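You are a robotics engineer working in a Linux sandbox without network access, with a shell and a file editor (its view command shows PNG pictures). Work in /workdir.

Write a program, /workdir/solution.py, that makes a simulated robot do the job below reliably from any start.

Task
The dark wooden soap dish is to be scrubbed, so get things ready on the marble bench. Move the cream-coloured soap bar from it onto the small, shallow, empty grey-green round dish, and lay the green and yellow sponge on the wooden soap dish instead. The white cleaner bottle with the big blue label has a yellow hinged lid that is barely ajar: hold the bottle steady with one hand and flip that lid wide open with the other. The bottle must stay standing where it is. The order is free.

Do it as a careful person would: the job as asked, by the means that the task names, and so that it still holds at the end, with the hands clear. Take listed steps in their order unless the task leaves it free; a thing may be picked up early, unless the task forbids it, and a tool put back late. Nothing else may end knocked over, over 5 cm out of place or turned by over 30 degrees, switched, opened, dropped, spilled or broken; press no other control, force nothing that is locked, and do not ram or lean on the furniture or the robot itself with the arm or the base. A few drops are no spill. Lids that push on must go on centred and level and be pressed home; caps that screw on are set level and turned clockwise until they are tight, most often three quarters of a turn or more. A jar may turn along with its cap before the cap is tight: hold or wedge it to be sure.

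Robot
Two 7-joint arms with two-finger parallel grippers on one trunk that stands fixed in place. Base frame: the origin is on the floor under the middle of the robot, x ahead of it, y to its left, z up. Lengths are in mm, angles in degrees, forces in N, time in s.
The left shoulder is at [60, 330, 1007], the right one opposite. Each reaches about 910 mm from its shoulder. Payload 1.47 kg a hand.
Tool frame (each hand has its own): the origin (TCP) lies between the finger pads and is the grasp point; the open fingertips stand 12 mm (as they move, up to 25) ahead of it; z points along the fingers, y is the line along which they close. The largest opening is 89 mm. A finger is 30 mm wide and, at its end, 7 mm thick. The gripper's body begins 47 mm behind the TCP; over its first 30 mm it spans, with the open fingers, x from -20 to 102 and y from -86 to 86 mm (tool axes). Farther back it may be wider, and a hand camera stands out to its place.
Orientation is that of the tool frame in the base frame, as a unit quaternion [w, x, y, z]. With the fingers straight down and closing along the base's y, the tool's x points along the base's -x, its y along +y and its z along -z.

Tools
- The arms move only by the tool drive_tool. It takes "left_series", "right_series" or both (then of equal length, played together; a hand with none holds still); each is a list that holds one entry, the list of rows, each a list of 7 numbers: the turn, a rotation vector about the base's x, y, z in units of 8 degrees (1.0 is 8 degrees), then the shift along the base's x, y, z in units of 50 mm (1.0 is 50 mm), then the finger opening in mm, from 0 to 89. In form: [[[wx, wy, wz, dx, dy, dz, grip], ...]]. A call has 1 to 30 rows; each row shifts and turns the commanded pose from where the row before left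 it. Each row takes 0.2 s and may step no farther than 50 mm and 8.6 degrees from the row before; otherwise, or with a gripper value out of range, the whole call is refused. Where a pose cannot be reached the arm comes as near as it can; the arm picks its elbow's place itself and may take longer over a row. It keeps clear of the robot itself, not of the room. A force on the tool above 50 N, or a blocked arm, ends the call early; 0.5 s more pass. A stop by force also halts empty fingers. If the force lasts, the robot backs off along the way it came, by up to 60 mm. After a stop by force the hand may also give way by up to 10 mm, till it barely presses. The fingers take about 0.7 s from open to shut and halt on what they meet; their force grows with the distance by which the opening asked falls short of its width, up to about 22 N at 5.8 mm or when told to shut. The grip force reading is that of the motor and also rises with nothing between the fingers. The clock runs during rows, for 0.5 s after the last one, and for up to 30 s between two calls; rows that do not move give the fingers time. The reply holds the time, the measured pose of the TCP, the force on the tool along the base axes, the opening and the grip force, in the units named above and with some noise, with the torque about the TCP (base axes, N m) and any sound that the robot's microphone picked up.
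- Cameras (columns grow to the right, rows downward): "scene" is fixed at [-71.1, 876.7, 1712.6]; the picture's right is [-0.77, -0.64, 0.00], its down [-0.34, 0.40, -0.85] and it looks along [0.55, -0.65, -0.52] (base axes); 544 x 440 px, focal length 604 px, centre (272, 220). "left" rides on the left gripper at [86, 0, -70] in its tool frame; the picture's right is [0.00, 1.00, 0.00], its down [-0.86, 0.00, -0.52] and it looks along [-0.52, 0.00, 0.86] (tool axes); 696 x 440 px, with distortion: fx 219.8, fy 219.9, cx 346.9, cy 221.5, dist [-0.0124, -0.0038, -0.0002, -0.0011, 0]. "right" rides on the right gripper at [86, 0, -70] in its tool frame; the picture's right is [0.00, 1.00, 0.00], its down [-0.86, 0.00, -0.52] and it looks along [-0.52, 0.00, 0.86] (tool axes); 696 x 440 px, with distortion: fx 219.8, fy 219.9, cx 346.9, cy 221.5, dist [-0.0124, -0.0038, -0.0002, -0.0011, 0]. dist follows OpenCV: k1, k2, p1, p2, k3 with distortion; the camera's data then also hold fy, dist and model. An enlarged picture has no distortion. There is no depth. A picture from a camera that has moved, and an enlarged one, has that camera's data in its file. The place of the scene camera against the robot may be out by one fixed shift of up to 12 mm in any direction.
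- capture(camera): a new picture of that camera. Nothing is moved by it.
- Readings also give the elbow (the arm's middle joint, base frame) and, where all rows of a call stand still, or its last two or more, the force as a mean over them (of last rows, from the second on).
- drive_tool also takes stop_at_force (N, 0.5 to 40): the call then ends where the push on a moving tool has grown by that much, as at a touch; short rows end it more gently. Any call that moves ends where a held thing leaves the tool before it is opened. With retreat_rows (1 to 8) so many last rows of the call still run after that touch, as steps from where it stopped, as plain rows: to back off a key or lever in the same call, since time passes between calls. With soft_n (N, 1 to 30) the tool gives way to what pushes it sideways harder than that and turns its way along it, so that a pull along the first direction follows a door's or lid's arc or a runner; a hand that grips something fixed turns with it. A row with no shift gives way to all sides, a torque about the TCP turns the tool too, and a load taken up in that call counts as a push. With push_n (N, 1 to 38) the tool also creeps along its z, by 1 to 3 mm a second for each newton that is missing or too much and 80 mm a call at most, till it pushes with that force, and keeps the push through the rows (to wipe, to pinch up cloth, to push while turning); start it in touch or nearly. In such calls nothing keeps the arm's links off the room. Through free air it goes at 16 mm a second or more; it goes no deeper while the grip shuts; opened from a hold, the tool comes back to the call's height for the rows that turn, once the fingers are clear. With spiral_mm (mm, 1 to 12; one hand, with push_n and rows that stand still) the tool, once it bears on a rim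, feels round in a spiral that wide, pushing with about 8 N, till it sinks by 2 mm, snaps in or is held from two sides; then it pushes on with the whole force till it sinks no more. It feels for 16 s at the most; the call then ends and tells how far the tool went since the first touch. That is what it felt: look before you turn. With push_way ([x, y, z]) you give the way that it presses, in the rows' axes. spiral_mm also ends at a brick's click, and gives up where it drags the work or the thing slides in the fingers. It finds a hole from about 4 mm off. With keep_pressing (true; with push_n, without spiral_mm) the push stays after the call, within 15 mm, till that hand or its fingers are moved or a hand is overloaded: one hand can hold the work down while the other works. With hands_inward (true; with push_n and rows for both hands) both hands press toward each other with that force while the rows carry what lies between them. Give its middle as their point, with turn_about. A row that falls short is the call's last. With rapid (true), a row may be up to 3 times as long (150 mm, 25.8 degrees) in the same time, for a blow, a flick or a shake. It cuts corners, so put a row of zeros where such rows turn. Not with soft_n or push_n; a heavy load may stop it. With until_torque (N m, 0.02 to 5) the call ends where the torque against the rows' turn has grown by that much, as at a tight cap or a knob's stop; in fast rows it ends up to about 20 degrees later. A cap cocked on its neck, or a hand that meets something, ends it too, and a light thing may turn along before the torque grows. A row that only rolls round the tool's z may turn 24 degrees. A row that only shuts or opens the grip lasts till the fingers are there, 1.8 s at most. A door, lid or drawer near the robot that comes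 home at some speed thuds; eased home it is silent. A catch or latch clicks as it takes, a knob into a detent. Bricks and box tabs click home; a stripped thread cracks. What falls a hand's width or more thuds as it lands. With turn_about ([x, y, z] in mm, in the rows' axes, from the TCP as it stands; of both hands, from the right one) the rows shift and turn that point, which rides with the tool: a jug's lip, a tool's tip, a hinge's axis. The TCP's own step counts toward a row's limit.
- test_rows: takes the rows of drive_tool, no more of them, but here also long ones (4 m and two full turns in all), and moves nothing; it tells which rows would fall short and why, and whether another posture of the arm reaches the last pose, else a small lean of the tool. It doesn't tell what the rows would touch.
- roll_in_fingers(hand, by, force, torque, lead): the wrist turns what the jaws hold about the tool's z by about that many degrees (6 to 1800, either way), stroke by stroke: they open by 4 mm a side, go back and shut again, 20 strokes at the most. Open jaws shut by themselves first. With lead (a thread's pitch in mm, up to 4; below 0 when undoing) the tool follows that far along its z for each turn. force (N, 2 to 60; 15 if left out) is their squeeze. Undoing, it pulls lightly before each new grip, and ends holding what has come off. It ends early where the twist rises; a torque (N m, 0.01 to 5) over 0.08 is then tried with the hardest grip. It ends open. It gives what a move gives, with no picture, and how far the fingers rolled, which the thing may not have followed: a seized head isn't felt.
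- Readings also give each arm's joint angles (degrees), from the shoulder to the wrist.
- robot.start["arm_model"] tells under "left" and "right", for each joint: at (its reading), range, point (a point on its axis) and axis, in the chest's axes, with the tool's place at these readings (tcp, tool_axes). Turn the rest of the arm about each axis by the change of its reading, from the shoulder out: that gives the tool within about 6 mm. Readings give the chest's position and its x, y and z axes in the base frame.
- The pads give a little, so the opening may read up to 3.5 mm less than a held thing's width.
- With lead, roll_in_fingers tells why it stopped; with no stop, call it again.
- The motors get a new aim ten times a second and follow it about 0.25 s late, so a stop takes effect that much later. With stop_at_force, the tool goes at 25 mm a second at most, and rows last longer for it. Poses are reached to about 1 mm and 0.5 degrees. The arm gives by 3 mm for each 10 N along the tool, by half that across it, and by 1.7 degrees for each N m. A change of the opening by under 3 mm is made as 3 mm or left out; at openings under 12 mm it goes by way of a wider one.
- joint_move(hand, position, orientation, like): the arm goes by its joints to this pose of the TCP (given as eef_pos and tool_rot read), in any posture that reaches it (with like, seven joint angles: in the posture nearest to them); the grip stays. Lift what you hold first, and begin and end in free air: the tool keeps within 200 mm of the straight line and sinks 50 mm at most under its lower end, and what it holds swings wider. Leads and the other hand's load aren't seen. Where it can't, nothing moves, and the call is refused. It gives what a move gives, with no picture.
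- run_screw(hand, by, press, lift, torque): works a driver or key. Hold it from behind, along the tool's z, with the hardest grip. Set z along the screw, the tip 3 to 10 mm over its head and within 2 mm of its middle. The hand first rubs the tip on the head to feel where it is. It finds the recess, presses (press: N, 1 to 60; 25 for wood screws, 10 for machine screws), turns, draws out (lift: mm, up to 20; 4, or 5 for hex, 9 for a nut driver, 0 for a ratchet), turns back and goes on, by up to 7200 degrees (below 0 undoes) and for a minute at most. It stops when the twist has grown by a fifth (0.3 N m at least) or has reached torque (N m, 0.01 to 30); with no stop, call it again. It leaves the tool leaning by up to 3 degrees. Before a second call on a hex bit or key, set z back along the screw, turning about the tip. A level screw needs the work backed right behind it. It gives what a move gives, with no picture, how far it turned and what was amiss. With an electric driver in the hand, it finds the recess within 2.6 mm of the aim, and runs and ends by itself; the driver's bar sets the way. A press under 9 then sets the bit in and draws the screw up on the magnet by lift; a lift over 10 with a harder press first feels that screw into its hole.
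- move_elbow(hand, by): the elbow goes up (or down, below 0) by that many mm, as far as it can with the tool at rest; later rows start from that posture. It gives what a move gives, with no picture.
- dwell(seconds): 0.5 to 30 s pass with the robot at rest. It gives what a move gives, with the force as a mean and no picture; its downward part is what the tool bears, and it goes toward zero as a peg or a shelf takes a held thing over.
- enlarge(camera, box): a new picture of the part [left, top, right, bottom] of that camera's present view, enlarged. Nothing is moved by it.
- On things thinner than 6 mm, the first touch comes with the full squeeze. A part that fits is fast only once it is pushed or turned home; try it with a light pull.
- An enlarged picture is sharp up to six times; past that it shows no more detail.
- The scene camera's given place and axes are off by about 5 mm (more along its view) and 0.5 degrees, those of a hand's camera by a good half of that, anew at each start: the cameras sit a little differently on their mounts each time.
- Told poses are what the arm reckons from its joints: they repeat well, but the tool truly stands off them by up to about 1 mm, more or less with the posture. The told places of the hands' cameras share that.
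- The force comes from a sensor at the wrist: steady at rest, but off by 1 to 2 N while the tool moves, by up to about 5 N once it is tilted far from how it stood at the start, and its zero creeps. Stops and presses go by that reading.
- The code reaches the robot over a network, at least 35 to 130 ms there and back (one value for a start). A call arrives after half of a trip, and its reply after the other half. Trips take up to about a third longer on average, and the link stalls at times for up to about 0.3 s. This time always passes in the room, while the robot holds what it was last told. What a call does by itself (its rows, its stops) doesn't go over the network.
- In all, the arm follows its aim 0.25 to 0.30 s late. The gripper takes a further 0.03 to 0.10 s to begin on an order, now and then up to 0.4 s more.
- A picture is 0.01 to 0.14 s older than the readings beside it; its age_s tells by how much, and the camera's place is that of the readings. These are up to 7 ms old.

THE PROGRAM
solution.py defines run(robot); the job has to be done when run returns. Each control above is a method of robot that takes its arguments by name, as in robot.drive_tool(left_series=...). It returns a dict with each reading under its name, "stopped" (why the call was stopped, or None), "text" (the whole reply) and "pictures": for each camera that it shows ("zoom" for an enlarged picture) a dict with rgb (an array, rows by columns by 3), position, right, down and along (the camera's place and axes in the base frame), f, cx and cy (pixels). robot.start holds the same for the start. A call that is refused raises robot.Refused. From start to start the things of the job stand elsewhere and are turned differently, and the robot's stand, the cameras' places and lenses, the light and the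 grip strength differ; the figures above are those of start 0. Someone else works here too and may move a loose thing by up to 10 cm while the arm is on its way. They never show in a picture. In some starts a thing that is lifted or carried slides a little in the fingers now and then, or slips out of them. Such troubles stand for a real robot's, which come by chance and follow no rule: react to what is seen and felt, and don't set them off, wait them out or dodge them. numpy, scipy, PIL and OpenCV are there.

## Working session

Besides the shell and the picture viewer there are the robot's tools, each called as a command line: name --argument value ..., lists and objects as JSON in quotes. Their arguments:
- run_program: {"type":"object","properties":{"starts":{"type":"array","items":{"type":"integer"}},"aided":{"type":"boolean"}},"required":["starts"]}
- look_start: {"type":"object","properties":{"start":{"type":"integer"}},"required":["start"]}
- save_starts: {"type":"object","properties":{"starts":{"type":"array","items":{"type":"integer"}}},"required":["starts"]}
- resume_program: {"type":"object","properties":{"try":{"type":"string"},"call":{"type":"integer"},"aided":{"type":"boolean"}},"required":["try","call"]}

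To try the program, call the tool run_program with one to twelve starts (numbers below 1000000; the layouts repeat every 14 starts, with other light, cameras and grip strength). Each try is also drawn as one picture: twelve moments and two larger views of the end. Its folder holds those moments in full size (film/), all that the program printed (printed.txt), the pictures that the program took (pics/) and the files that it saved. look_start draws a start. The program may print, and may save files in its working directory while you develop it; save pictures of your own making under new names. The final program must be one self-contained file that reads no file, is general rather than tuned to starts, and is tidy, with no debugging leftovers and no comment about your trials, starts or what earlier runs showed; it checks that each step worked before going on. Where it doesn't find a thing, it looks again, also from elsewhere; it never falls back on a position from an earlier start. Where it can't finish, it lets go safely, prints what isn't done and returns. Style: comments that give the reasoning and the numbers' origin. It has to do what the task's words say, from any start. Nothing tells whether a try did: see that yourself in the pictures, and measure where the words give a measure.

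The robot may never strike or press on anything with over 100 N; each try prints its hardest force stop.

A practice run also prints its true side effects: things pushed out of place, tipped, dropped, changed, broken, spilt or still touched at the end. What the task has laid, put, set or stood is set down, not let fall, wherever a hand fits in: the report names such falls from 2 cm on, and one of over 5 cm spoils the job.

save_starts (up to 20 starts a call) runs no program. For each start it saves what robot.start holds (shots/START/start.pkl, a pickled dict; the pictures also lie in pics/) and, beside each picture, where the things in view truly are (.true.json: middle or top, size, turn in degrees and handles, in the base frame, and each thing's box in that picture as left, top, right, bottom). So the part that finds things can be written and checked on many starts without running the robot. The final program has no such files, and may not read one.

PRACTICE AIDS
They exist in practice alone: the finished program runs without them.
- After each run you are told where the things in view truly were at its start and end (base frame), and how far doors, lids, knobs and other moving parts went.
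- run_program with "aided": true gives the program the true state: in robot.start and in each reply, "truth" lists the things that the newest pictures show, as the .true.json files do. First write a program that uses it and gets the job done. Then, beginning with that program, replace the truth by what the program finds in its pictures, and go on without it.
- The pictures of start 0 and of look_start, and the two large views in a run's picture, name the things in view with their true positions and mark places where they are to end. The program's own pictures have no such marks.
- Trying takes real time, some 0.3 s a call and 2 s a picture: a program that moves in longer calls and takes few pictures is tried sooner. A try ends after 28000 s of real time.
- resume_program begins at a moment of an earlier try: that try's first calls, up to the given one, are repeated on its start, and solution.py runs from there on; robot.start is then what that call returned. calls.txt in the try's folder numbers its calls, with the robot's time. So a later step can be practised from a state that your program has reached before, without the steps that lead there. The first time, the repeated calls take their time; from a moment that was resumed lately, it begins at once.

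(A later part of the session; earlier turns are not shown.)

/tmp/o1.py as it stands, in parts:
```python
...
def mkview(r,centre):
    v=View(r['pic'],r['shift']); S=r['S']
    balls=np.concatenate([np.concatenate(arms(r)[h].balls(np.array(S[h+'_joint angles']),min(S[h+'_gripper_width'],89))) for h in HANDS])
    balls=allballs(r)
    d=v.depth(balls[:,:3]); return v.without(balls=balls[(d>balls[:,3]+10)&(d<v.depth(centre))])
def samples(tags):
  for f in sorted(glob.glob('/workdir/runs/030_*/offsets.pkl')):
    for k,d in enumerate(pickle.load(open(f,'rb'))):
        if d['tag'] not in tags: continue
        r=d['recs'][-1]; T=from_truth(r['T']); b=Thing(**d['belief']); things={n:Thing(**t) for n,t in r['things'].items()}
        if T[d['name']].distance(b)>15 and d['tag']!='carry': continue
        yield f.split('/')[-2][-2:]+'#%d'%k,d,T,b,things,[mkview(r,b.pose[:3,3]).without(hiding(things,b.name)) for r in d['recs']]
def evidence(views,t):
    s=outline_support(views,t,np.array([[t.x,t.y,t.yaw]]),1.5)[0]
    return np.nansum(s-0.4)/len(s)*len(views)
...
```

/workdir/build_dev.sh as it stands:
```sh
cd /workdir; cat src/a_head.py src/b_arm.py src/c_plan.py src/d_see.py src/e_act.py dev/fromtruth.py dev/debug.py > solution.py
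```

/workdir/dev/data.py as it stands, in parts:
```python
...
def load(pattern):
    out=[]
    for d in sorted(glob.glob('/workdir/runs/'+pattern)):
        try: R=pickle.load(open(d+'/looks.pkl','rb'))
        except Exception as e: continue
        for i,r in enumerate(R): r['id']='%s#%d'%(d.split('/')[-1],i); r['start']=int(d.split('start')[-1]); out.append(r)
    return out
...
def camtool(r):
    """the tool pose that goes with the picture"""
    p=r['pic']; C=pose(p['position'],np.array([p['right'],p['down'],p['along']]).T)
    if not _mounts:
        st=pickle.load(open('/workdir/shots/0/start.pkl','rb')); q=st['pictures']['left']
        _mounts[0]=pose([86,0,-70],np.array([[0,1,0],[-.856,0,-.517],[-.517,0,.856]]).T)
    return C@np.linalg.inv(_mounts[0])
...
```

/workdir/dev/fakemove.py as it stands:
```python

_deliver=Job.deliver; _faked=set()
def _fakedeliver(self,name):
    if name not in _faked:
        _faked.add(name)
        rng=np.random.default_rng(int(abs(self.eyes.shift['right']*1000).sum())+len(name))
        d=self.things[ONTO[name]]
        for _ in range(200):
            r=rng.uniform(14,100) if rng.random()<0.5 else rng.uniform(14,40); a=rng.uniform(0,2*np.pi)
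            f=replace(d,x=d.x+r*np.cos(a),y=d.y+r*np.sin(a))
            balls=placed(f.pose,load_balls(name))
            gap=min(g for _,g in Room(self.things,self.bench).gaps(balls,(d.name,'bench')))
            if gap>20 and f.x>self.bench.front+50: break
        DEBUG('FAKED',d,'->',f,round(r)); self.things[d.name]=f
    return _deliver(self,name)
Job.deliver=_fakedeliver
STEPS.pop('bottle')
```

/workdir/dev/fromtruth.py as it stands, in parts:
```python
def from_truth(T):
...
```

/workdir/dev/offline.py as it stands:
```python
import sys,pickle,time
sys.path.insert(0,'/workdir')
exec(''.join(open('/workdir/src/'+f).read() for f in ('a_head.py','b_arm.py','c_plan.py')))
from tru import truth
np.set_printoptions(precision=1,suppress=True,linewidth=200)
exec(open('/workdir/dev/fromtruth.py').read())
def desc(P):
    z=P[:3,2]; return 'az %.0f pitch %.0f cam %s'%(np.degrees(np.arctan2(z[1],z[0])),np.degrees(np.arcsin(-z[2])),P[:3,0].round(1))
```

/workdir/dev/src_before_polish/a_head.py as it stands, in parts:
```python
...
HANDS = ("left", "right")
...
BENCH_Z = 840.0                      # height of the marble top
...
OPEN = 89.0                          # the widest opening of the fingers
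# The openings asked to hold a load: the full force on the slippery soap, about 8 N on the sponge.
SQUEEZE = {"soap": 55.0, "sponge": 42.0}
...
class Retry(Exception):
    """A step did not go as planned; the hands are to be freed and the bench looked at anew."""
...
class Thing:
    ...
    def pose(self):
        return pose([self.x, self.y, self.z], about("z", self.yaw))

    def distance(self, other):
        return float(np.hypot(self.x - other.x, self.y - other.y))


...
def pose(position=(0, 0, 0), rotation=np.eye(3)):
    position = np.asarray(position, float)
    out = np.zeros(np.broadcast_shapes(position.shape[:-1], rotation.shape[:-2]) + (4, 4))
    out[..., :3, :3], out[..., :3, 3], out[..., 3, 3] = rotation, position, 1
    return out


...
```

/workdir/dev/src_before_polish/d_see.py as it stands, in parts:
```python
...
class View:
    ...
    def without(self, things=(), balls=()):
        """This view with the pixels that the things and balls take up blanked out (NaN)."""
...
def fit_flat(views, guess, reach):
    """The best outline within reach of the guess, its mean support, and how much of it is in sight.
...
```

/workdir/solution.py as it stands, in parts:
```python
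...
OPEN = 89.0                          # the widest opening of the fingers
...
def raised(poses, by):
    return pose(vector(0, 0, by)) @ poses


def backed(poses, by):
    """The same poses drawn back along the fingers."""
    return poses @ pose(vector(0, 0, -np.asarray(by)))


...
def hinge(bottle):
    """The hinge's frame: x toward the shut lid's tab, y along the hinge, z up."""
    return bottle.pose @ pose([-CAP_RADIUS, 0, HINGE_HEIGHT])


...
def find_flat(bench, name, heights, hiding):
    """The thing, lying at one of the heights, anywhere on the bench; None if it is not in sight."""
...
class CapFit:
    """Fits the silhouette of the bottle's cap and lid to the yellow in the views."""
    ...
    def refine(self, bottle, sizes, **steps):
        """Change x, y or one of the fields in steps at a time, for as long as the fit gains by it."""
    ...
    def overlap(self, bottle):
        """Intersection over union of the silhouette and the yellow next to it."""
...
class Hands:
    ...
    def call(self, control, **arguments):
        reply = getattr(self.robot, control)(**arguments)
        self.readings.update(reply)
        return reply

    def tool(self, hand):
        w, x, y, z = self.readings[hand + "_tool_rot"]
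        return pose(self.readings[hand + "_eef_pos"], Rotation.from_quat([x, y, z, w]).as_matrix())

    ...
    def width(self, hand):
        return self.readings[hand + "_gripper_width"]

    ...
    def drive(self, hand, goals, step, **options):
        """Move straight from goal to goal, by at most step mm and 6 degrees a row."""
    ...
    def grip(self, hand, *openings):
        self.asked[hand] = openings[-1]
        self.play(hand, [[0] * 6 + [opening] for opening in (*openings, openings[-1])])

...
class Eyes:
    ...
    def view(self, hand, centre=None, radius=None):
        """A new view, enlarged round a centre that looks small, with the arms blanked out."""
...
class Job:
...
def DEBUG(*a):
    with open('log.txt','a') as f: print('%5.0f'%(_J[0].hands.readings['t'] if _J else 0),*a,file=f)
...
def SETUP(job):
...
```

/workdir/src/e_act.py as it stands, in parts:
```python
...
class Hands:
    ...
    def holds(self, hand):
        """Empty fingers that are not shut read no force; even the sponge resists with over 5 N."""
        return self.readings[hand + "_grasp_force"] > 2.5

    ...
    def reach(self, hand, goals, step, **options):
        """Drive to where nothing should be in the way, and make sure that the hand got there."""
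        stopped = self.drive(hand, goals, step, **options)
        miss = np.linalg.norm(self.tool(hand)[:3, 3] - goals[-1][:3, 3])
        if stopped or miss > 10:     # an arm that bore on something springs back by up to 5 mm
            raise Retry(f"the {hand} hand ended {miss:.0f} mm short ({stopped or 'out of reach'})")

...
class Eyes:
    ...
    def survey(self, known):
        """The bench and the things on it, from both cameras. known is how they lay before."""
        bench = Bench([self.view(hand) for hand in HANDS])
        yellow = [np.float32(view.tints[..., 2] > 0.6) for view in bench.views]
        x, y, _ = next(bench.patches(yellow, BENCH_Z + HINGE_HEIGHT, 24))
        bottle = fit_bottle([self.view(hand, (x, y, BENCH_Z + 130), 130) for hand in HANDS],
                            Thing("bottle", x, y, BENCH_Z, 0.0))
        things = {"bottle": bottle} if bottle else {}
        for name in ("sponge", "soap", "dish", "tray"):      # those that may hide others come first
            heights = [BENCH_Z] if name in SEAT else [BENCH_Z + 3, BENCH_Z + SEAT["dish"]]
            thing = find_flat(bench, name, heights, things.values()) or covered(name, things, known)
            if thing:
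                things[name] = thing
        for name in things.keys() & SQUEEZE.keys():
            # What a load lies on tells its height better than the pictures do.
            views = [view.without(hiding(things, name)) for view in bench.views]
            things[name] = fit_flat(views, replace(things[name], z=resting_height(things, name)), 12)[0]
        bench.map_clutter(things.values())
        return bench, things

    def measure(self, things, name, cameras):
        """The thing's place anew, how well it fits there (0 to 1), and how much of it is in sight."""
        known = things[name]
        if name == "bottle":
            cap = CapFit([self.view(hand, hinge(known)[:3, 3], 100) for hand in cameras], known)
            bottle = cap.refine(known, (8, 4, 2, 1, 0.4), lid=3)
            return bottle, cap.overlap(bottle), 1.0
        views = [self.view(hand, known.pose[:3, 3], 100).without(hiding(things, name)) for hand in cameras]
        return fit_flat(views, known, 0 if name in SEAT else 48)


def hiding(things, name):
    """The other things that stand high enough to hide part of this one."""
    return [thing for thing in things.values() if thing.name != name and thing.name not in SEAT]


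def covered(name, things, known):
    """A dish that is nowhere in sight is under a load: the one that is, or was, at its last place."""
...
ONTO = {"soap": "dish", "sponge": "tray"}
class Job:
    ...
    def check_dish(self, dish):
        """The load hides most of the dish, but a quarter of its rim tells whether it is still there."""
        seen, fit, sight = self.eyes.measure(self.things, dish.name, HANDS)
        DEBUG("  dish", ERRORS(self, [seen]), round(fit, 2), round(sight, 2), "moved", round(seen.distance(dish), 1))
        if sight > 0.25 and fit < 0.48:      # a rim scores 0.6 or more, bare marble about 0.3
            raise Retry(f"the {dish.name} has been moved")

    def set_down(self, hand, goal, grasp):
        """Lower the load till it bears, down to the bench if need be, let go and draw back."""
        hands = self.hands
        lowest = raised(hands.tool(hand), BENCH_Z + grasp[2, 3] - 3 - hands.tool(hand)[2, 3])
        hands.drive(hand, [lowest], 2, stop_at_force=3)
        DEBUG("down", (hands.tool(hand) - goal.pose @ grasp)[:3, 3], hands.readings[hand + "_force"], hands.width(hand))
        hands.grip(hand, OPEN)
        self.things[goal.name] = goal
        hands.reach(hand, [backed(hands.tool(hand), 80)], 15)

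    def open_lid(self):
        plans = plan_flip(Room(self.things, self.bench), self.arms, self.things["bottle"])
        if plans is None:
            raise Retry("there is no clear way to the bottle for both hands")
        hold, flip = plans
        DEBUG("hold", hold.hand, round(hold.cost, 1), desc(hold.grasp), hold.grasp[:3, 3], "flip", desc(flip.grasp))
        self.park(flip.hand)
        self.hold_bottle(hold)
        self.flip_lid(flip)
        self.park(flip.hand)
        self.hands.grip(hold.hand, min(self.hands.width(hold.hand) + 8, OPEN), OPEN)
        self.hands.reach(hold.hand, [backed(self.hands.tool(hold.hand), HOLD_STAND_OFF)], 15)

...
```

```bash
cd /workdir && cat > /tmp/o2.py <<'EOF'
import sys; argv=sys.argv; __name__='x'
exec(open('/tmp/o1.py').read())
def old(pattern):
    R=load(pattern)
    for a,b_ in zip(R,R[1:]):
        if 'check_dish' in a['fn'] and 'check_dish' in b_['fn'] and a['hand']=='left' and b_['hand']=='right':
            T=from_truth(b_['T']); things={n:Thing(**t) for n,t in b_['things'].items()}
            name=max(ONTO,key=lambda n:(things[n].z if n in things else 0)+(50*(min(b_['S'][h+'_gripper_width'] for h in HANDS)<55) if n=='sponge' else 0))
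            b=things[ONTO[name]]
            yield a['id'],dict(tag='carry'),T,b,things,[mkview(r,b.pose[:3,3]).without(hiding(things,b.name)) for r in (a,b_)]
src=samples(['carry']) if argv[1]=='new' else (s for p in argv[1:] for s in old(p))
for id,d,T,b,things,views in src:
    u=T[b.name]; f0,s0,g0=fit_flat(views,b,0); f1,s1,g1=fit_flat(views,b,48)
    print(id,b.name,'%.0f %.2f %.2f %.2f %.0f %.0f %.2f %.2f %.2f'%(u.distance(b),s0,g0,evidence(views,f0),f1.distance(u),f1.distance(b),s1,g1,evidence(views,f1)),flush=True)
EOF
(python /tmp/o2.py new '024_*' > /tmp/c1.txt; python /tmp/o2.py '024_*' >> /tmp/c1.txt &  python /tmp/o2.py '018_*' '019_*' '02[0-3]_*' > /tmp/c2.txt; wait); cat > /tmp/o3.py <<'EOF'
import numpy as np
L=[l.split() for f in ('/tmp/c1.txt','/tmp/c2.txt') for l in open(f)]
A=np.array([[float(x) for x in l[2:]] for l in L]); off,s0,g0,e0,err,mv,s1,g1,e1=A.T
dish=np.array([l[1]=='dish' for l in L])
cen=off<8; mov=off>14
print(len(L),cen.sum(),mov.sum())
old=(g0>0.25)&(s0<0.48)
print('old: false',(old&cen).sum(),'hit',(old&mov).sum())
for ms in (0.55,0.6,0.7):
  for me in (0.08,0.12,0.16):
    new=(mv>12)&(s1>ms)&(e1>me)
    print(ms,me,'false',(new&cen).sum(),'hit',(new&mov).sum(),'with old',((new|old)&mov).sum())
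for l,c,m in zip(L,cen,mv):
    if c and m>12: print(*l)
EOF
python /tmp/o3.py
```

```text
285 168 115
old: false 0 hit 58
0.55 0.08 false 28 hit 97 with old 104
0.55 0.12 false 17 hit 83 with old 90
0.55 0.16 false 8 hit 75 with old 85
0.6 0.08 false 25 hit 94 with old 104
0.6 0.12 false 16 hit 80 with old 90
0.6 0.16 false 7 hit 73 with old 85
0.7 0.08 false 15 hit 65 with old 94
0.7 0.12 false 10 hit 55 with old 84
0.7 0.16 false 6 hit 52 with old 81
84#1 dish 2 0.00 0.00 0.00 58 60 0.50 0.58 0.06
85#1 dish 2 0.56 0.17 0.03 21 19 0.47 0.42 0.03
86#1 dish 2 0.59 0.46 0.09 21 19 0.74 0.42 0.14
86#20 tray 2 0.83 0.08 0.04 43 41 0.49 0.54 0.05
86#21 tray 2 0.69 0.79 0.23 19 18 0.58 0.96 0.17
88#1 dish 2 0.56 0.54 0.09 20 20 0.78 0.46 0.18
89#1 dish 2 0.82 0.12 0.05 24 22 0.79 0.21 0.08
97#1 dish 2 0.72 0.42 0.13 20 22 0.49 0.83 0.08
97#20 tray 2 0.00 0.00 0.00 41 41 1.00 0.08 0.05
97#21 tray 2 0.00 0.00 0.00 54 55 0.54 0.42 0.06
024_start71#18 dish 3 0.61 0.17 0.03 21 22 0.78 0.17 0.06
024_start74#18 dish 0 0.61 0.54 0.12 15 15 0.76 0.50 0.18
024_start74#32 tray 1 0.58 0.04 0.01 60 59 0.38 0.71 -0.01
024_start74#34 tray 1 1.00 0.29 0.17 13 13 0.67 0.50 0.13
024_start75#19 dish 1 0.67 0.21 0.06 16 15 0.86 0.25 0.12
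024_start78#18 dish 0 0.68 0.29 0.08 20 20 0.58 0.50 0.09
024_start82#24 dish 2 0.58 0.25 0.05 14 15 0.70 0.42 0.12
024_start82#46 tray 2 0.93 0.29 0.16 42 41 0.65 0.67 0.16
024_start83#34 tray 2 0.00 0.00 0.00 69 68 0.62 0.42 0.09
024_start83#36 tray 2 0.68 0.08 0.02 55 54 0.50 0.75 0.08
018_start2031#10 dish 3 0.73 0.17 0.05 21 23 0.82 0.21 0.09
018_start2031#24 tray 3 0.98 0.17 0.10 24 24 0.97 0.21 0.12
018_start27#29 dish 2 0.59 0.58 0.11 11 13 0.74 0.62 0.21
018_start3034#10 dish 1 0.76 0.33 0.12 19 18 0.71 0.42 0.13
018_start3034#24 tray 2 0.72 0.04 0.01 20 19 0.71 0.08 0.03
018_start3034#26 tray 2 0.73 0.12 0.04 30 29 0.82 0.25 0.10
018_start4037#10 dish 7 0.41 0.21 0.00 23 22 0.69 0.21 0.06
018_start5040#11 dish 2 0.00 0.00 0.00 58 56 0.49 0.58 0.05
018_start6043#11 dish 2 0.58 0.46 0.08 18 18 0.67 0.42 0.11
018_start7046#10 dish 3 0.54 0.50 0.07 17 17 0.73 0.42 0.14
018_start7046#24 tray 2 1.00 0.08 0.05 55 54 0.50 0.62 0.06
018_start8049#10 dish 3 0.65 0.58 0.15 17 15 0.66 0.62 0.16
020_start27#10 dish 3 0.57 0.58 0.10 10 13 0.74 0.58 0.20
020_start27#18 tray 3 0.00 0.00 0.00 53 51 0.60 0.08 0.02
020_start27#20 tray 3 0.82 0.08 0.03 46 45 0.50 0.67 0.06
020_start39#10 dish 2 0.81 0.17 0.07 26 26 0.60 0.25 0.05
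020_start39#20 tray 1 0.92 0.79 0.41 18 17 0.88 0.83 0.40
020_start42#11 dish 0 0.48 0.12 0.01 29 29 0.57 0.46 0.08
022_start33#11 dish 2 0.75 0.17 0.06 25 25 0.69 0.25 0.07
023_start56#15 dish 2 0.93 0.17 0.09 15 14 0.45 0.38 0.02
023_start56#17 dish 2 0.00 0.00 0.00 55 54 0.50 0.58 0.06
023_start57#16 dish 1 0.77 0.12 0.05 20 20 0.89 0.17 0.08
023_start58#17 dish 3 0.56 0.58 0.10 15 14 0.67 0.62 0.17
023_start60#37 tray 4 1.00 0.08 0.05 64 61 0.53 0.79 0.10
023_start60#39 tray 4 0.78 0.33 0.13 41 38 0.57 0.71 0.12
023_start61#16 dish 3 0.89 0.12 0.06 35 33 0.56 0.33 0.05
023_start63#14 dish 3 0.65 0.50 0.12 43 40 0.32 1.12 -0.09
023_start63#16 dish 3 0.57 0.46 0.08 19 18 0.80 0.50 0.20
023_start64#49 tray 2 0.93 0.21 0.11 22 21 0.65 0.42 0.10
023_start65#15 dish 4 0.56 0.54 0.09 21 17 0.64 0.62 0.15
023_start65#17 dish 4 0.54 0.58 0.08 21 16 0.64 0.54 0.13
023_start66#16 dish 4 0.65 0.33 0.08 24 23 0.83 0.38 0.16
023_start67#16 dish 5 0.50 0.25 0.03 48 44 0.35 0.71 -0.03
023_start68#16 dish 2 0.55 0.17 0.03 19 20 0.85 0.21 0.09
```

```bash
cd /workdir && sh build_dev.sh && cat >> solution.py <<'EOF'

def run(robot):
    job=Job(robot); SETUP(job); hands=job.hands
    job.eyes.shift={'left':np.array([3.1,-0.4,1.0]),'right':np.array([-3.3,1.8,-3.2])}
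    goal=Thing('sponge',681,-127,845,90); job.things={'sponge':goal}
    at=hands.tool('right'); hands.reach('right',[backed(at,40)],15)
    shift=(hands.tool('right')-at)[:3,3]
    views=[job.eyes.view(h,goal.pose[:3,3],100) for h in HANDS]
    for reach in (0,12,18):
        for g in (goal,replace(goal,x=goal.x+shift[0],y=goal.y+shift[1],z=goal.z+shift[2])):
            print(reach,fit_flat(views,g,reach))
    print(fit_flat(views,goal,48))
    for k in range(4):
        hands.grip('right',42); print(hands.width('right'),hands.readings['right_grasp_force'])
        hands.drive('right',[raised(hands.tool('right'),-50)],2,stop_at_force=3); hands.grip('right',OPEN)
        hands.reach('right',[backed(hands.tool('right'),40)],15); hands.call('capture',camera='left'); print(hands.tool('right')[:3,3],from_truth(_T)['sponge'])
        if from_truth(_T)['sponge'].z<855: break
EOF
cat dev/resume.py >> solution.py
cat > /tmp/o4.py <<'EOF'
import sys; __name__='x'
exec(open('/tmp/o1.py').read())
for id,d,T,b,things,views in samples(['back40']):
    name=d['name']; g=things[name]; r=[r for r in d['recs'] if r['hand']==d['hand']][0]
    s=-40*camtool(r)[:3,2]
    views=[mkview(r,g.pose[:3,3]).without(hiding(things,name)) for r in d['recs']]
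    a=fit_flat(views,g,12); c=fit_flat(views,replace(g,x=g.x+s[0],y=g.y+s[1],z=g.z+s[2]),12)
    print(name,'%.2f %.2f | %.2f %.2f | err %.0f'%(a[1],a[2],c[1],c[2],a[0].distance(T[name])))
EOF
python /tmp/o4.py | sort -k1,1 -k2,2n | awk '{n[$1]++; if(n[$1]<=7)print; d=$2-$5; if(!($1 in m)||d<m[$1])m[$1]=d} END{for(k in m)print k,n[k],"least margin",m[k]}'
```

```text
soap 0.48 1.83 | 0.40 1.08 | err 1
soap 0.53 1.83 | 0.38 1.42 | err 6
soap 0.54 1.79 | 0.54 1.29 | err 2
soap 0.56 1.88 | 0.58 0.92 | err 1
soap 0.58 1.79 | 0.51 1.38 | err 1
soap 0.60 1.88 | 0.57 1.12 | err 3
soap 0.61 1.83 | 0.47 1.42 | err 2
sponge 0.53 1.75 | 0.37 1.46 | err 10
sponge 0.57 2.00 | 0.43 1.92 | err 2
sponge 0.58 2.00 | 0.35 1.75 | err 10
sponge 0.59 2.00 | 0.36 1.67 | err 8
sponge 0.61 2.00 | 0.36 1.75 | err 4
sponge 0.64 1.92 | 0.37 1.33 | err 14
sponge 0.65 1.96 | 0.51 1.67 | err 14
sponge 29 least margin 0.14
soap 30 least margin -0.02
```

resume_program --try "024_start72" --call 99 --aided true

```text
start 72: the program ran to its end; ended at 185 s after 20 calls; force stops 0; side effects: none; picture: runs/031_start72/film.png
truly, at the start (base frame, mm): soap bar middle [630.0, -150.0, 862.0], turned 0.0 degrees; trinket dish middle [790.0, -220.0, 850.0], turned 61.0 degrees; sponge middle [564.0, 215.0, 856.0]; soap dish middle [630.0, -150.0, 845.0], turned 0.0 degrees; cream cleaner middle [759.0, 141.0, 943.0], turned -74.0 degrees; cream cleaner flip lid middle [761.0, 142.0, 1057.0], turned to 20.0 degrees (shut 0.0, open 150.0)
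truly, at the end (base frame, mm): soap bar middle [790.0, -218.0, 877.0], turned -27.0 degrees; trinket dish middle [790.0, -220.0, 850.0], turned 61.0 degrees; sponge middle [677.0, -160.0, 866.0]; soap dish middle [633.0, -149.0, 845.0], turned 0.0 degrees; cream cleaner middle [759.0, 141.0, 943.0], turned -74.0 degrees; cream cleaner flip lid middle [761.0, 142.0, 1057.0], turned to 20.0 degrees (shut 0.0, open 150.0); dial middle [850.0, -330.0, 888.0], turned to 0.0 degrees (shut 0.0, open 355.0); brush button middle [912.0, -170.0, 909.0], slid to -0.0 (shut 0.0, open 2.0); kitchen timer middle [850.0, -330.0, 857.0], turned -90.0 degrees; cleansing brush middle [923.0, -170.0, 916.0], turned 0.0 degrees; top middle drawer middle [720.0, 14.0, 708.0], slid to 0.0 (shut 0.0, open 380.0); mask spatula middle [890.0, 15.0, 844.0], turned 8.0 degrees; hand mirror middle [920.0, -75.0, 846.0], turned 0.0 degrees; top right drawer middle [720.0, -449.0, 708.0], slid to 0.0 (shut 0.0, open 380.0); mask bowl middle [880.0, 110.0, 865.0], turned 0.0 degrees; charging dock middle [1070.0, -210.0, 857.0], turned 0.0 degrees
truly, parts that move: cream cleaner flip lid turns from 0 (shut) to 150 (open) degrees: 20 at the start, 20 to 20 on the way, 20 at the end; top middle drawer slides from 0 (shut) to 380 (open) mm: 0 at the start, 0 to 0 on the way, 0 at the end; dial turns from 0 (shut) to 355 (open) degrees: 0 at the start, 0 to 0 on the way, 0 at the end; top right drawer slides from 0 (shut) to 380 (open) mm: 0 at the start, 0 to 0 on the way, 0 at the end; brush button slides from 0 (shut) to 2 (open) mm: -0 at the start, -0 to -0 on the way, -0 at the end
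['stopped', 'text', 't', 'chest position', 'chest axes', 'truth', 'pictures', 'arm_model'] []
0 (sponge(688 -133 845 y90), np.float64(0.3419861786469924), np.float64(2.0))
0 (sponge(682 -140 883 y91), np.float64(0.4304730777421906), np.float64(1.7083333333333333))
12 (sponge(696 -128 845 y178), np.float64(0.4314154804676905), np.float64(1.9166666666666667))
12 (sponge(693 -139 883 y89), np.float64(0.7638000916425576), np.float64(1.5416666666666667))
18 (sponge(702 -128 845 y-2), np.float64(0.4579900925042217), np.float64(1.875))
18 (sponge(693 -139 883 y89), np.float64(0.7638000916425576), np.float64(1.5416666666666667))
(sponge(702 -128 845 y-2), np.float64(0.4579900925042217), np.float64(1.875))
42.0 0.0
[ 681.3 -154.   941.3] sponge(694 -156 898 y-89)
41.6 0.1
[ 681.5 -168.   939.8] sponge(695 -169 897 y-89)
42.0 0.0
[ 681.7 -181.4  940.4] sponge(677 -160 850 y-84)
```

```bash
cd /workdir && python - <<'EOF'
p='src/e_act.py'; s=open(p).read()
def rep(a,b):
    global s
    assert s.count(a)==1,(s.count(a),a)
    s=s.replace(a,b)
rep('''        """Empty fingers that are not shut read no force; even the sponge resists with over 5 N."""
        return self.readings[hand + "_grasp_force"] > 2.5''','''        """Empty fingers that are not shut read under 0.5 N; even the sponge's edge resists with 2 N."""
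        return self.readings[hand + "_grasp_force"] > 1.2''')
rep('''            raise Retry(f"the {hand} hand ended {miss:.0f} mm short ({stopped or 'out of reach'})")''',
    '''            raise Retry(f"the {hand} hand did not finish its move ({stopped or 'out of reach'})")''')
rep('''            thing = find_flat(bench, name, heights, things.values()) or covered(name, things, known)
''','''            thing = find_flat(bench, name, heights, things.values()) or self.find_covered(name, things, known)
''')
old=s[s.index('    def measure(self, things, name, cameras):'):s.index('def hiding(things, name):')]
rep(old,'''    def find_covered(self, name, things, known):
        """A dish under a load is where it is expected, unless its rim peeps out somewhere else."""
        expected = covered(name, things, known)
        if expected is None:
            return None
        seen, fit, sight = self.measure(things | {name: expected}, name, HANDS)
        DEBUG("  covered", expected, seen, round(fit, 2), round(sight, 2), "moved", round(seen.distance(expected), 1))
        # So short a piece of rim gives the middle only to about 10 mm.
        return seen if seen.distance(expected) > 13 and fit > 0.58 and sight > 0.2 else expected

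    def close_ups(self, things, name, cameras):
        return [self.view(hand, things[name].pose[:3, 3], 100).without(hiding(things, name)) for hand in cameras]

    def measure(self, things, name, cameras, reach=48):
        """The thing's place anew, how well it fits there (0 to 1), and how much of it is in sight."""
        known = things[name]
        if name != "bottle":
            return fit_flat(self.close_ups(things, name, cameras), known, reach)
        cap = CapFit([self.view(hand, hinge(known)[:3, 3], 100) for hand in cameras], known)
        bottle = cap.refine(known, (8, 4, 2, 1, 0.4), lid=3)
        return bottle, cap.overlap(bottle), 1.0

    def came_along(self, things, name, shift):
        """Whether a load that was let go fits clearly better where the hand's shift would take it."""
        views, load = self.close_ups(things, name, HANDS), things[name]
        moved = Thing(name, *(load.pose[:3, 3] + shift), load.yaw)
        DEBUG("  along", round(fit_flat(views, moved, 12)[1], 2), round(fit_flat(views, load, 12)[1], 2))
        return fit_flat(views, moved, 12)[1] > fit_flat(views, load, 12)[1] + 0.15


''')
rep('''self.eyes.measure(self.things, dish.name, HANDS)''','''self.eyes.measure(self.things, dish.name, HANDS, reach=0)''')
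old=s[s.index('    def set_down(self, hand, goal, grasp):'):s.index('    def open_lid(self):')]
rep(old,'''    def set_down(self, hand, goal, grasp):
        """Lower the load till it bears, down to the bench if need be, let go and draw back."""
        hands, self.things[goal.name] = self.hands, goal
        lowest = raised(hands.tool(hand), BENCH_Z + grasp[2, 3] - 3 - hands.tool(hand)[2, 3])
        for attempt in range(6):
            if attempt:              # a sponge can cling to a fingertip; pinching it works it loose
                hands.grip(hand, SQUEEZE[goal.name])
            hands.drive(hand, [lowest], 2, stop_at_force=3)
            DEBUG("down", attempt, (hands.tool(hand) - goal.pose @ grasp)[:3, 3], hands.readings[hand + "_force"], hands.width(hand))
            hands.grip(hand, OPEN)
            released = hands.tool(hand)
            hands.reach(hand, [backed(released, 40)], 15)
            if not self.eyes.came_along(self.things, goal.name, (hands.tool(hand) - released)[:3, 3]):
                break
        hands.reach(hand, [backed(released, 80)], 15)

''')
open(p,'w').write(s)
p='src/a_head.py'; s=open(p).read()
rep("about 8 N on the sponge","about 6 N on the sponge")
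open(p,'w').write(s)
EOF
sh build_dev.sh && cat dev/fakemove.py >> solution.py && python -c "import ast;ast.parse(open('solution.py').read())"
```

```text
(no output)
```

run_program --starts '[70,72,75,76,77,81,98,99,101,107]' --aided true

```text
start 70: the program ran to its end; ended at 217 s after 158 calls; force stops 0; side effects: none; picture: runs/032_start70/film.png
truly, at the start (base frame, mm): soap bar middle [630.0, -200.0, 862.0], turned 0.0 degrees; trinket dish middle [760.0, -220.0, 850.0], turned 0.0 degrees; sponge middle [652.0, 312.0, 856.0]; soap dish middle [630.0, -200.0, 845.0], turned 0.0 degrees; cream cleaner middle [665.0, 6.0, 943.0], turned -136.0 degrees; cream cleaner flip lid middle [667.0, 4.0, 1057.0], turned to 20.0 degrees (shut 0.0, open 150.0)
truly, at the end (base frame, mm): soap bar middle [761.0, -220.0, 877.0], turned -20.0 degrees; trinket dish middle [760.0, -220.0, 850.0], turned 0.0 degrees; sponge middle [632.0, -191.0, 864.0]; soap dish middle [630.0, -200.0, 845.0], turned 0.0 degrees; cream cleaner middle [665.0, 6.0, 943.0], turned -136.0 degrees; cream cleaner flip lid middle [667.0, 4.0, 1057.0], turned to 20.0 degrees (shut 0.0, open 150.0)
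truly, parts that move: cream cleaner flip lid turns from 0 (shut) to 150 (open) degrees: 20 at the start, 20 to 20 on the way, 20 at the end; dial turns from 0 (shut) to 355 (open) degrees: 0 at the start, 0 to 0 on the way, 0 at the end; brush button slides from 0 (shut) to 2 (open) mm: -0 at the start, -0 to -0 on the way, -0 at the end; top middle drawer slides from 0 (shut) to 380 (open) mm: 0 at the start, 0 to 0 on the way, 0 at the end; top right drawer slides from 0 (shut) to 380 (open) mm: 0 at the start, 0 to 0 on the way, 0 at the end; lighter trigger slides from 0 (shut) to 5 (open) mm: -0 at the start, -0 to -0 on the way, -0 at the end; top left drawer slides from 0 (shut) to 380 (open) mm: 0 at the start, 0 to 0 on the way, 0 at the end; second middle drawer slides from 0 (shut) to 380 (open) mm: 0 at the start, 0 to 0 on the way, 0 at the end
Looking again: the dish has been moved
Done: the soap and the sponge are in place and the lid is wide open.

start 72: the program ran to its end; ended at 194 s after 146 calls; force stops 0; side effects: sponge is still touched; picture: runs/032_start72/film.png
truly, at the start (base frame, mm): soap bar middle [630.0, -150.0, 862.0], turned 0.0 degrees; trinket dish middle [790.0, -220.0, 850.0], turned 61.0 degrees; sponge middle [564.0, 215.0, 856.0]; soap dish middle [630.0, -150.0, 845.0], turned 0.0 degrees; cream cleaner middle [759.0, 141.0, 943.0], turned -74.0 degrees; cream cleaner flip lid middle [761.0, 142.0, 1057.0], turned to 20.0 degrees (shut 0.0, open 150.0)
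truly, at the end (base frame, mm): soap bar middle [790.0, -217.0, 877.0], turned -28.0 degrees; trinket dish middle [790.0, -220.0, 850.0], turned 61.0 degrees; sponge middle [505.0, -142.0, 1276.0]; soap dish middle [629.0, -150.0, 845.0], turned -1.0 degrees; cream cleaner middle [759.0, 141.0, 943.0], turned -74.0 degrees; cream cleaner flip lid middle [761.0, 142.0, 1057.0], turned to 20.0 degrees (shut 0.0, open 150.0)
truly, parts that move: cream cleaner flip lid turns from 0 (shut) to 150 (open) degrees: 20 at the start, 20 to 20 on the way, 20 at the end; dial turns from 0 (shut) to 355 (open) degrees: 0 at the start, 0 to 0 on the way, 0 at the end; brush button slides from 0 (shut) to 2 (open) mm: -0 at the start, -0 to -0 on the way, -0 at the end; top middle drawer slides from 0 (shut) to 380 (open) mm: 0 at the start, 0 to 0 on the way, 0 at the end; top right drawer slides from 0 (shut) to 380 (open) mm: 0 at the start, 0 to 0 on the way, 0 at the end; steamer switch slides from 0 (shut) to 12 (open) mm: 0 at the start, 0 to 0 on the way, 0 at the end; top left drawer slides from 0 (shut) to 380 (open) mm: 0 at the start, 0 to 0 on the way, 0 at the end; lighter trigger slides from 0 (shut) to 5 (open) mm: -0 at the start, -0 to -0 on the way, -0 at the end
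Looking again: the dish has been moved
Not done: the sponge is not on the wooden soap dish

start 75: the program ran to its end; ended at 273 s after 253 calls; force stops 0; side effects: none; picture: runs/032_start75/film.png
truly, at the start (base frame, mm): soap bar middle [630.0, -200.0, 862.0], turned 0.0 degrees; trinket dish middle [819.0, -274.0, 850.0], turned 119.0 degrees; sponge middle [598.0, 82.0, 856.0]; soap dish middle [630.0, -200.0, 845.0], turned 0.0 degrees; cream cleaner middle [695.0, -80.0, 943.0], turned 71.0 degrees; cream cleaner flip lid middle [693.0, -79.0, 1057.0], turned to 20.0 degrees (shut 0.0, open 150.0)
truly, at the end (base frame, mm): soap bar middle [820.0, -275.0, 877.0], turned -78.0 degrees; trinket dish middle [819.0, -274.0, 850.0], turned 119.0 degrees; sponge middle [629.0, -199.0, 861.0]; soap dish middle [630.0, -200.0, 845.0], turned 0.0 degrees; cream cleaner middle [695.0, -80.0, 943.0], turned 71.0 degrees; cream cleaner flip lid middle [693.0, -79.0, 1057.0], turned to 20.0 degrees (shut 0.0, open 150.0)
truly, parts that move: cream cleaner flip lid turns from 0 (shut) to 150 (open) degrees: 20 at the start, 20 to 20 on the way, 20 at the end; lighter trigger slides from 0 (shut) to 5 (open) mm: -0 at the start, -0 to -0 on the way, -0 at the end; dial turns from 0 (shut) to 355 (open) degrees: 0 at the start, 0 to 0 on the way, 0 at the end; brush button slides from 0 (shut) to 2 (open) mm: -0 at the start, -0 to -0 on the way, -0 at the end; top middle drawer slides from 0 (shut) to 380 (open) mm: 0 at the start, 0 to 0 on the way, 0 at the end; top right drawer slides from 0 (shut) to 380 (open) mm: 0 at the start, 0 to 0 on the way, 0 at the end; steamer switch slides from 0 (shut) to 12 (open) mm: 0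 at the start, 0 to 0 on the way, 0 at the end; top left drawer slides from 0 (shut) to 380 (open) mm: 0 at the start, 0 to 0 on the way, 0 at the end
Looking again: the dish has been moved
Looking again: the tray has been moved
Looking again: there is no clear way for the left arm
Looking again: there is no clear way for the left arm
Looking again: there is no clear way for the left arm
Looking again: there is no clear way for the left arm
Looking again: there is no clear way for the left arm
Looking again: there is no clear way for the left arm
Looking again: there is no clear way for the left arm
Looking again: there is no clear way for the left arm
Looking again: there is no clear way for the left arm
Done: the soap and the sponge are in place and the lid is wide open.

start 76: the program ran to its end; ended at 202 s after 150 calls; force stops 0; side effects: none; picture: runs/032_start76/film.png
truly, at the start (base frame, mm): soap bar middle [630.0, 0.0, 862.0], turned 0.0 degrees; trinket dish middle [779.0, -80.0, 850.0], turned 175.0 degrees; sponge middle [600.0, 246.0, 856.0]; soap dish middle [630.0, 0.0, 845.0], turned 0.0 degrees; cream cleaner middle [680.0, 149.0, 943.0], turned -83.0 degrees; cream cleaner flip lid middle [682.0, 149.0, 1057.0], turned to 20.0 degrees (shut 0.0, open 150.0)
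truly, at the end (base frame, mm): soap bar middle [783.0, -81.0, 877.0], turned -72.0 degrees; trinket dish middle [779.0, -80.0, 850.0], turned 175.0 degrees; sponge middle [631.0, -1.0, 861.0]; soap dish middle [630.0, 0.0, 845.0], turned 0.0 degrees; cream cleaner middle [680.0, 149.0, 943.0], turned -83.0 degrees; cream cleaner flip lid middle [682.0, 149.0, 1057.0], turned to 20.0 degrees (shut 0.0, open 150.0)
truly, parts that move: cream cleaner flip lid turns from 0 (shut) to 150 (open) degrees: 20 at the start, 20 to 20 on the way, 20 at the end; dial turns from 0 (shut) to 355 (open) degrees: 0 at the start, 0 to 0 on the way, 0 at the end; brush button slides from 0 (shut) to 2 (open) mm: -0 at the start, -0 to -0 on the way, -0 at the end; top right drawer slides from 0 (shut) to 380 (open) mm: 0 at the start, 0 to 0 on the way, 0 at the end; top middle drawer slides from 0 (shut) to 380 (open) mm: 0 at the start, 0 to 0 on the way, 0 at the end; second middle drawer slides from 0 (shut) to 380 (open) mm: 0 at the start, 0 to 0 on the way, 0 at the end; top left drawer slides from 0 (shut) to 380 (open) mm: 0 at the start, 0 to 0 on the way, 0 at the end; lighter trigger slides from 0 (shut) to 5 (open) mm: -0 at the start, -0 to -0 on the way, -0 at the end
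Looking again: the right hand did not finish its move (stopped in row 6 (right hand): the held thing left the tool; the commanded pose is now the measured one)
Done: the soap and the sponge are in place and the lid is wide open.

start 77: the program ran to its end; ended at 188 s after 152 calls; force stops 0; side effects: none; picture: runs/032_start77/film.png
truly, at the start (base frame, mm): soap bar middle [630.0, -200.0, 862.0], turned 0.0 degrees; trinket dish middle [761.0, -261.0, 850.0], turned 84.0 degrees; sponge middle [584.0, 247.0, 856.0]; soap dish middle [630.0, -200.0, 845.0], turned 0.0 degrees; cream cleaner middle [771.0, 13.0, 943.0], turned -64.0 degrees; cream cleaner flip lid middle [773.0, 14.0, 1057.0], turned to 20.0 degrees (shut 0.0, open 150.0)
truly, at the end (base frame, mm): soap bar middle [762.0, -259.0, 877.0], turned -70.0 degrees; trinket dish middle [761.0, -261.0, 850.0], turned 84.0 degrees; sponge middle [633.0, -197.0, 863.0]; soap dish middle [630.0, -199.0, 845.0], turned 0.0 degrees; cream cleaner middle [771.0, 13.0, 943.0], turned -64.0 degrees; cream cleaner flip lid middle [773.0, 14.0, 1057.0], turned to 20.0 degrees (shut 0.0, open 150.0)
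truly, parts that move: cream cleaner flip lid turns from 0 (shut) to 150 (open) degrees: 20 at the start, 20 to 20 on the way, 20 at the end; lighter trigger slides from 0 (shut) to 5 (open) mm: -0 at the start, -0 to -0 on the way, -0 at the end; dial turns from 0 (shut) to 355 (open) degrees: 0 at the start, 0 to 0 on the way, 0 at the end; brush button slides from 0 (shut) to 2 (open) mm: -0 at the start, -0 to -0 on the way, -0 at the end; top middle drawer slides from 0 (shut) to 380 (open) mm: 0 at the start, 0 to 0 on the way, 0 at the end; top right drawer slides from 0 (shut) to 380 (open) mm: 0 at the start, 0 to 0 on the way, 0 at the end; top left drawer slides from 0 (shut) to 380 (open) mm: 0 at the start, 0 to 0 on the way, 0 at the end
Looking again: the tray has been moved
Done: the soap and the sponge are in place and the lid is wide open.

start 81: the program ran to its end; ended at 218 s after 157 calls; force stops 0; side effects: none; picture: runs/032_start81/film.png
truly, at the start (base frame, mm): soap bar middle [630.0, -200.0, 862.0], turned 0.0 degrees; trinket dish middle [822.0, -271.0, 850.0], turned -101.0 degrees; sponge middle [674.0, 55.0, 856.0]; soap dish middle [630.0, -200.0, 845.0], turned 0.0 degrees; cream cleaner middle [691.0, -73.0, 943.0], turned 62.0 degrees; cream cleaner flip lid middle [689.0, -72.0, 1057.0], turned to 20.0 degrees (shut 0.0, open 150.0)
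truly, at the end (base frame, mm): soap bar middle [817.0, -269.0, 877.0], turned -78.0 degrees; trinket dish middle [822.0, -271.0, 850.0], turned -101.0 degrees; sponge middle [625.0, -205.0, 863.0]; soap dish middle [629.0, -200.0, 845.0], turned 0.0 degrees; cream cleaner middle [691.0, -73.0, 943.0], turned 62.0 degrees; cream cleaner flip lid middle [689.0, -72.0, 1057.0], turned to 20.0 degrees (shut 0.0, open 150.0)
truly, parts that move: cream cleaner flip lid turns from 0 (shut) to 150 (open) degrees: 20 at the start, 20 to 20 on the way, 20 at the end; dial turns from 0 (shut) to 355 (open) degrees: 0 at the start, 0 to 0 on the way, 0 at the end; brush button slides from 0 (shut) to 2 (open) mm: -0 at the start, -0 to -0 on the way, -0 at the end; top middle drawer slides from 0 (shut) to 380 (open) mm: 0 at the start, 0 to 0 on the way, 0 at the end; top right drawer slides from 0 (shut) to 380 (open) mm: 0 at the start, 0 to 0 on the way, 0 at the end; second middle drawer slides from 0 (shut) to 380 (open) mm: 0 at the start, 0 to 0 on the way, 0 at the end
Looking again: the dish has been moved
Done: the soap and the sponge are in place and the lid is wide open.

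start 98: the program ran to its end; ended at 280 s after 187 calls; force stops 0; side effects: none; picture: runs/032_start98/film.png
truly, at the start (base frame, mm): soap bar middle [630.0, -200.0, 862.0], turned 0.0 degrees; trinket dish middle [760.0, -220.0, 850.0], turned 0.0 degrees; sponge middle [652.0, 312.0, 856.0]; soap dish middle [630.0, -200.0, 845.0], turned 0.0 degrees; cream cleaner middle [665.0, 6.0, 943.0], turned -136.0 degrees; cream cleaner flip lid middle [667.0, 4.0, 1057.0], turned to 20.0 degrees (shut 0.0, open 150.0)
truly, at the end (base frame, mm): soap bar middle [760.0, -219.0, 877.0], turned -23.0 degrees; trinket dish middle [760.0, -220.0, 850.0], turned 0.0 degrees; sponge middle [630.0, -200.0, 861.0]; soap dish middle [630.0, -200.0, 845.0], turned 0.0 degrees; cream cleaner middle [665.0, 6.0, 943.0], turned -136.0 degrees; cream cleaner flip lid middle [667.0, 4.0, 1057.0], turned to 20.0 degrees (shut 0.0, open 150.0)
truly, parts that move: cream cleaner flip lid turns from 0 (shut) to 150 (open) degrees: 20 at the start, 20 to 20 on the way, 20 at the end; dial turns from 0 (shut) to 355 (open) degrees: 0 at the start, 0 to 0 on the way, 0 at the end; brush button slides from 0 (shut) to 2 (open) mm: -0 at the start, -0 to -0 on the way, -0 at the end; top middle drawer slides from 0 (shut) to 380 (open) mm: 0 at the start, 0 to 0 on the way, 0 at the end; top right drawer slides from 0 (shut) to 380 (open) mm: 0 at the start, 0 to 0 on the way, 0 at the end; lighter trigger slides from 0 (shut) to 5 (open) mm: -0 at the start, -0 to -0 on the way, -0 at the end; top left drawer slides from 0 (shut) to 380 (open) mm: 0 at the start, 0 to 0 on the way, 0 at the end
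Looking again: the dish has been moved
Done: the soap and the sponge are in place and the lid is wide open.

start 99: the program ran to its end; ended at 212 s after 145 calls; force stops 0; side effects: none; picture: runs/032_start99/film.png
truly, at the start (base frame, mm): soap bar middle [680.0, -200.0, 862.0], turned 0.0 degrees; trinket dish middle [817.0, -279.0, 850.0], turned -10.0 degrees; sponge middle [671.0, 310.0, 856.0]; soap dish middle [680.0, -200.0, 845.0], turned 0.0 degrees; cream cleaner middle [702.0, 47.0, 943.0], turned -85.0 degrees; cream cleaner flip lid middle [704.0, 47.0, 1057.0], turned to 20.0 degrees (shut 0.0, open 150.0)
truly, at the end (base frame, mm): soap bar middle [816.0, -274.0, 877.0], turned -69.0 degrees; trinket dish middle [817.0, -279.0, 850.0], turned -10.0 degrees; sponge middle [678.0, -197.0, 863.0]; soap dish middle [677.0, -200.0, 845.0], turned -1.0 degrees; cream cleaner middle [702.0, 47.0, 943.0], turned -85.0 degrees; cream cleaner flip lid middle [704.0, 47.0, 1057.0], turned to 20.0 degrees (shut 0.0, open 150.0)
truly, parts that move: cream cleaner flip lid turns from 0 (shut) to 150 (open) degrees: 20 at the start, 20 to 20 on the way, 20 at the end; dial turns from 0 (shut) to 355 (open) degrees: 0 at the start, 0 to 0 on the way, 0 at the end; brush button slides from 0 (shut) to 2 (open) mm: -0 at the start, -0 to -0 on the way, -0 at the end; top middle drawer slides from 0 (shut) to 380 (open) mm: 0 at the start, 0 to 0 on the way, 0 at the end; top right drawer slides from 0 (shut) to 380 (open) mm: 0 at the start, 0 to 0 on the way, 0 at the end; lighter trigger slides from 0 (shut) to 5 (open) mm: -0 at the start, -0 to -0 on the way, -0 at the end; top left drawer slides from 0 (shut) to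 380 (open) mm: 0 at the start, 0 to 0 on the way, 0 at the end; second middle drawer slides from 0 (shut) to 380 (open) mm: 0 at the start, 0 to 0 on the way, 0 at the end
Looking again: the right hand did not finish its move (stopped in row 6 (right hand): the held thing left the tool; the commanded pose is now the measured one)
Done: the soap and the sponge are in place and the lid is wide open.

start 101: the program ran to its end; ended at 257 s after 160 calls; force stops 0; side effects: none; picture: runs/032_start101/film.png
truly, at the start (base frame, mm): soap bar middle [630.0, -250.0, 862.0], turned 0.0 degrees; trinket dish middle [782.0, -317.0, 850.0], turned 29.0 degrees; sponge middle [641.0, 232.0, 856.0]; soap dish middle [630.0, -250.0, 845.0], turned 0.0 degrees; cream cleaner middle [626.0, -2.0, 943.0], turned 42.0 degrees; cream cleaner flip lid middle [625.0, 0.0, 1057.0], turned to 20.0 degrees (shut 0.0, open 150.0)
truly, at the end (base frame, mm): soap bar middle [783.0, -317.0, 877.0], turned -44.0 degrees; trinket dish middle [782.0, -317.0, 850.0], turned 29.0 degrees; sponge middle [630.0, -250.0, 861.0]; soap dish middle [630.0, -250.0, 845.0], turned 0.0 degrees; cream cleaner middle [626.0, -2.0, 943.0], turned 42.0 degrees; cream cleaner flip lid middle [625.0, 0.0, 1057.0], turned to 20.0 degrees (shut 0.0, open 150.0)
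truly, parts that move: cream cleaner flip lid turns from 0 (shut) to 150 (open) degrees: 20 at the start, 20 to 20 on the way, 20 at the end; lighter trigger slides from 0 (shut) to 5 (open) mm: -0 at the start, -0 to -0 on the way, -0 at the end; brush button slides from 0 (shut) to 2 (open) mm: -0 at the start, -0 to -0 on the way, -0 at the end; dial turns from 0 (shut) to 355 (open) degrees: 0 at the start, 0 to 0 on the way, 0 at the end; top middle drawer slides from 0 (shut) to 380 (open) mm: 0 at the start, 0 to 0 on the way, 0 at the end; top right drawer slides from 0 (shut) to 380 (open) mm: 0 at the start, 0 to 0 on the way, 0 at the end; top left drawer slides from 0 (shut) to 380 (open) mm: 0 at the start, 0 to 0 on the way, 0 at the end
Looking again: the dish has been moved
Done: the soap and the sponge are in place and the lid is wide open.

start 107: the program ran to its end; ended at 277 s after 162 calls; force stops 0; side effects: none; picture: runs/032_start107/film.png
truly, at the start (base frame, mm): soap bar middle [630.0, -150.0, 862.0], turned 0.0 degrees; trinket dish middle [807.0, -216.0, 850.0], turned -103.0 degrees; sponge middle [692.0, 352.0, 856.0]; soap dish middle [630.0, -150.0, 845.0], turned 0.0 degrees; cream cleaner middle [641.0, 188.0, 943.0], turned -31.0 degrees; cream cleaner flip lid middle [642.0, 190.0, 1057.0], turned to 20.0 degrees (shut 0.0, open 150.0)
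truly, at the end (base frame, mm): soap bar middle [808.0, -216.0, 877.0], turned -79.0 degrees; trinket dish middle [807.0, -216.0, 850.0], turned -103.0 degrees; sponge middle [631.0, -151.0, 861.0]; soap dish middle [630.0, -150.0, 845.0], turned 0.0 degrees; cream cleaner middle [641.0, 188.0, 943.0], turned -31.0 degrees; cream cleaner flip lid middle [642.0, 190.0, 1057.0], turned to 20.0 degrees (shut 0.0, open 150.0)
truly, parts that move: cream cleaner flip lid turns from 0 (shut) to 150 (open) degrees: 20 at the start, 20 to 20 on the way, 20 at the end; dial turns from 0 (shut) to 355 (open) degrees: 0 at the start, 0 to 0 on the way, 0 at the end; brush button slides from 0 (shut) to 2 (open) mm: -0 at the start, -0 to -0 on the way, -0 at the end; top middle drawer slides from 0 (shut) to 380 (open) mm: 0 at the start, 0 to 0 on the way, 0 at the end; top right drawer slides from 0 (shut) to 380 (open) mm: 0 at the start, 0 to 0 on the way, 0 at the end; lighter trigger slides from 0 (shut) to 5 (open) mm: -0 at the start, -0 to -0 on the way, -0 at the end; top left drawer slides from 0 (shut) to 380 (open) mm: 0 at the start, 0 to 0 on the way, 0 at the end
Looking again: the dish has been moved
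Looking again: the tray has been moved
Done: the soap and the sponge are in place and the lid is wide open.
```

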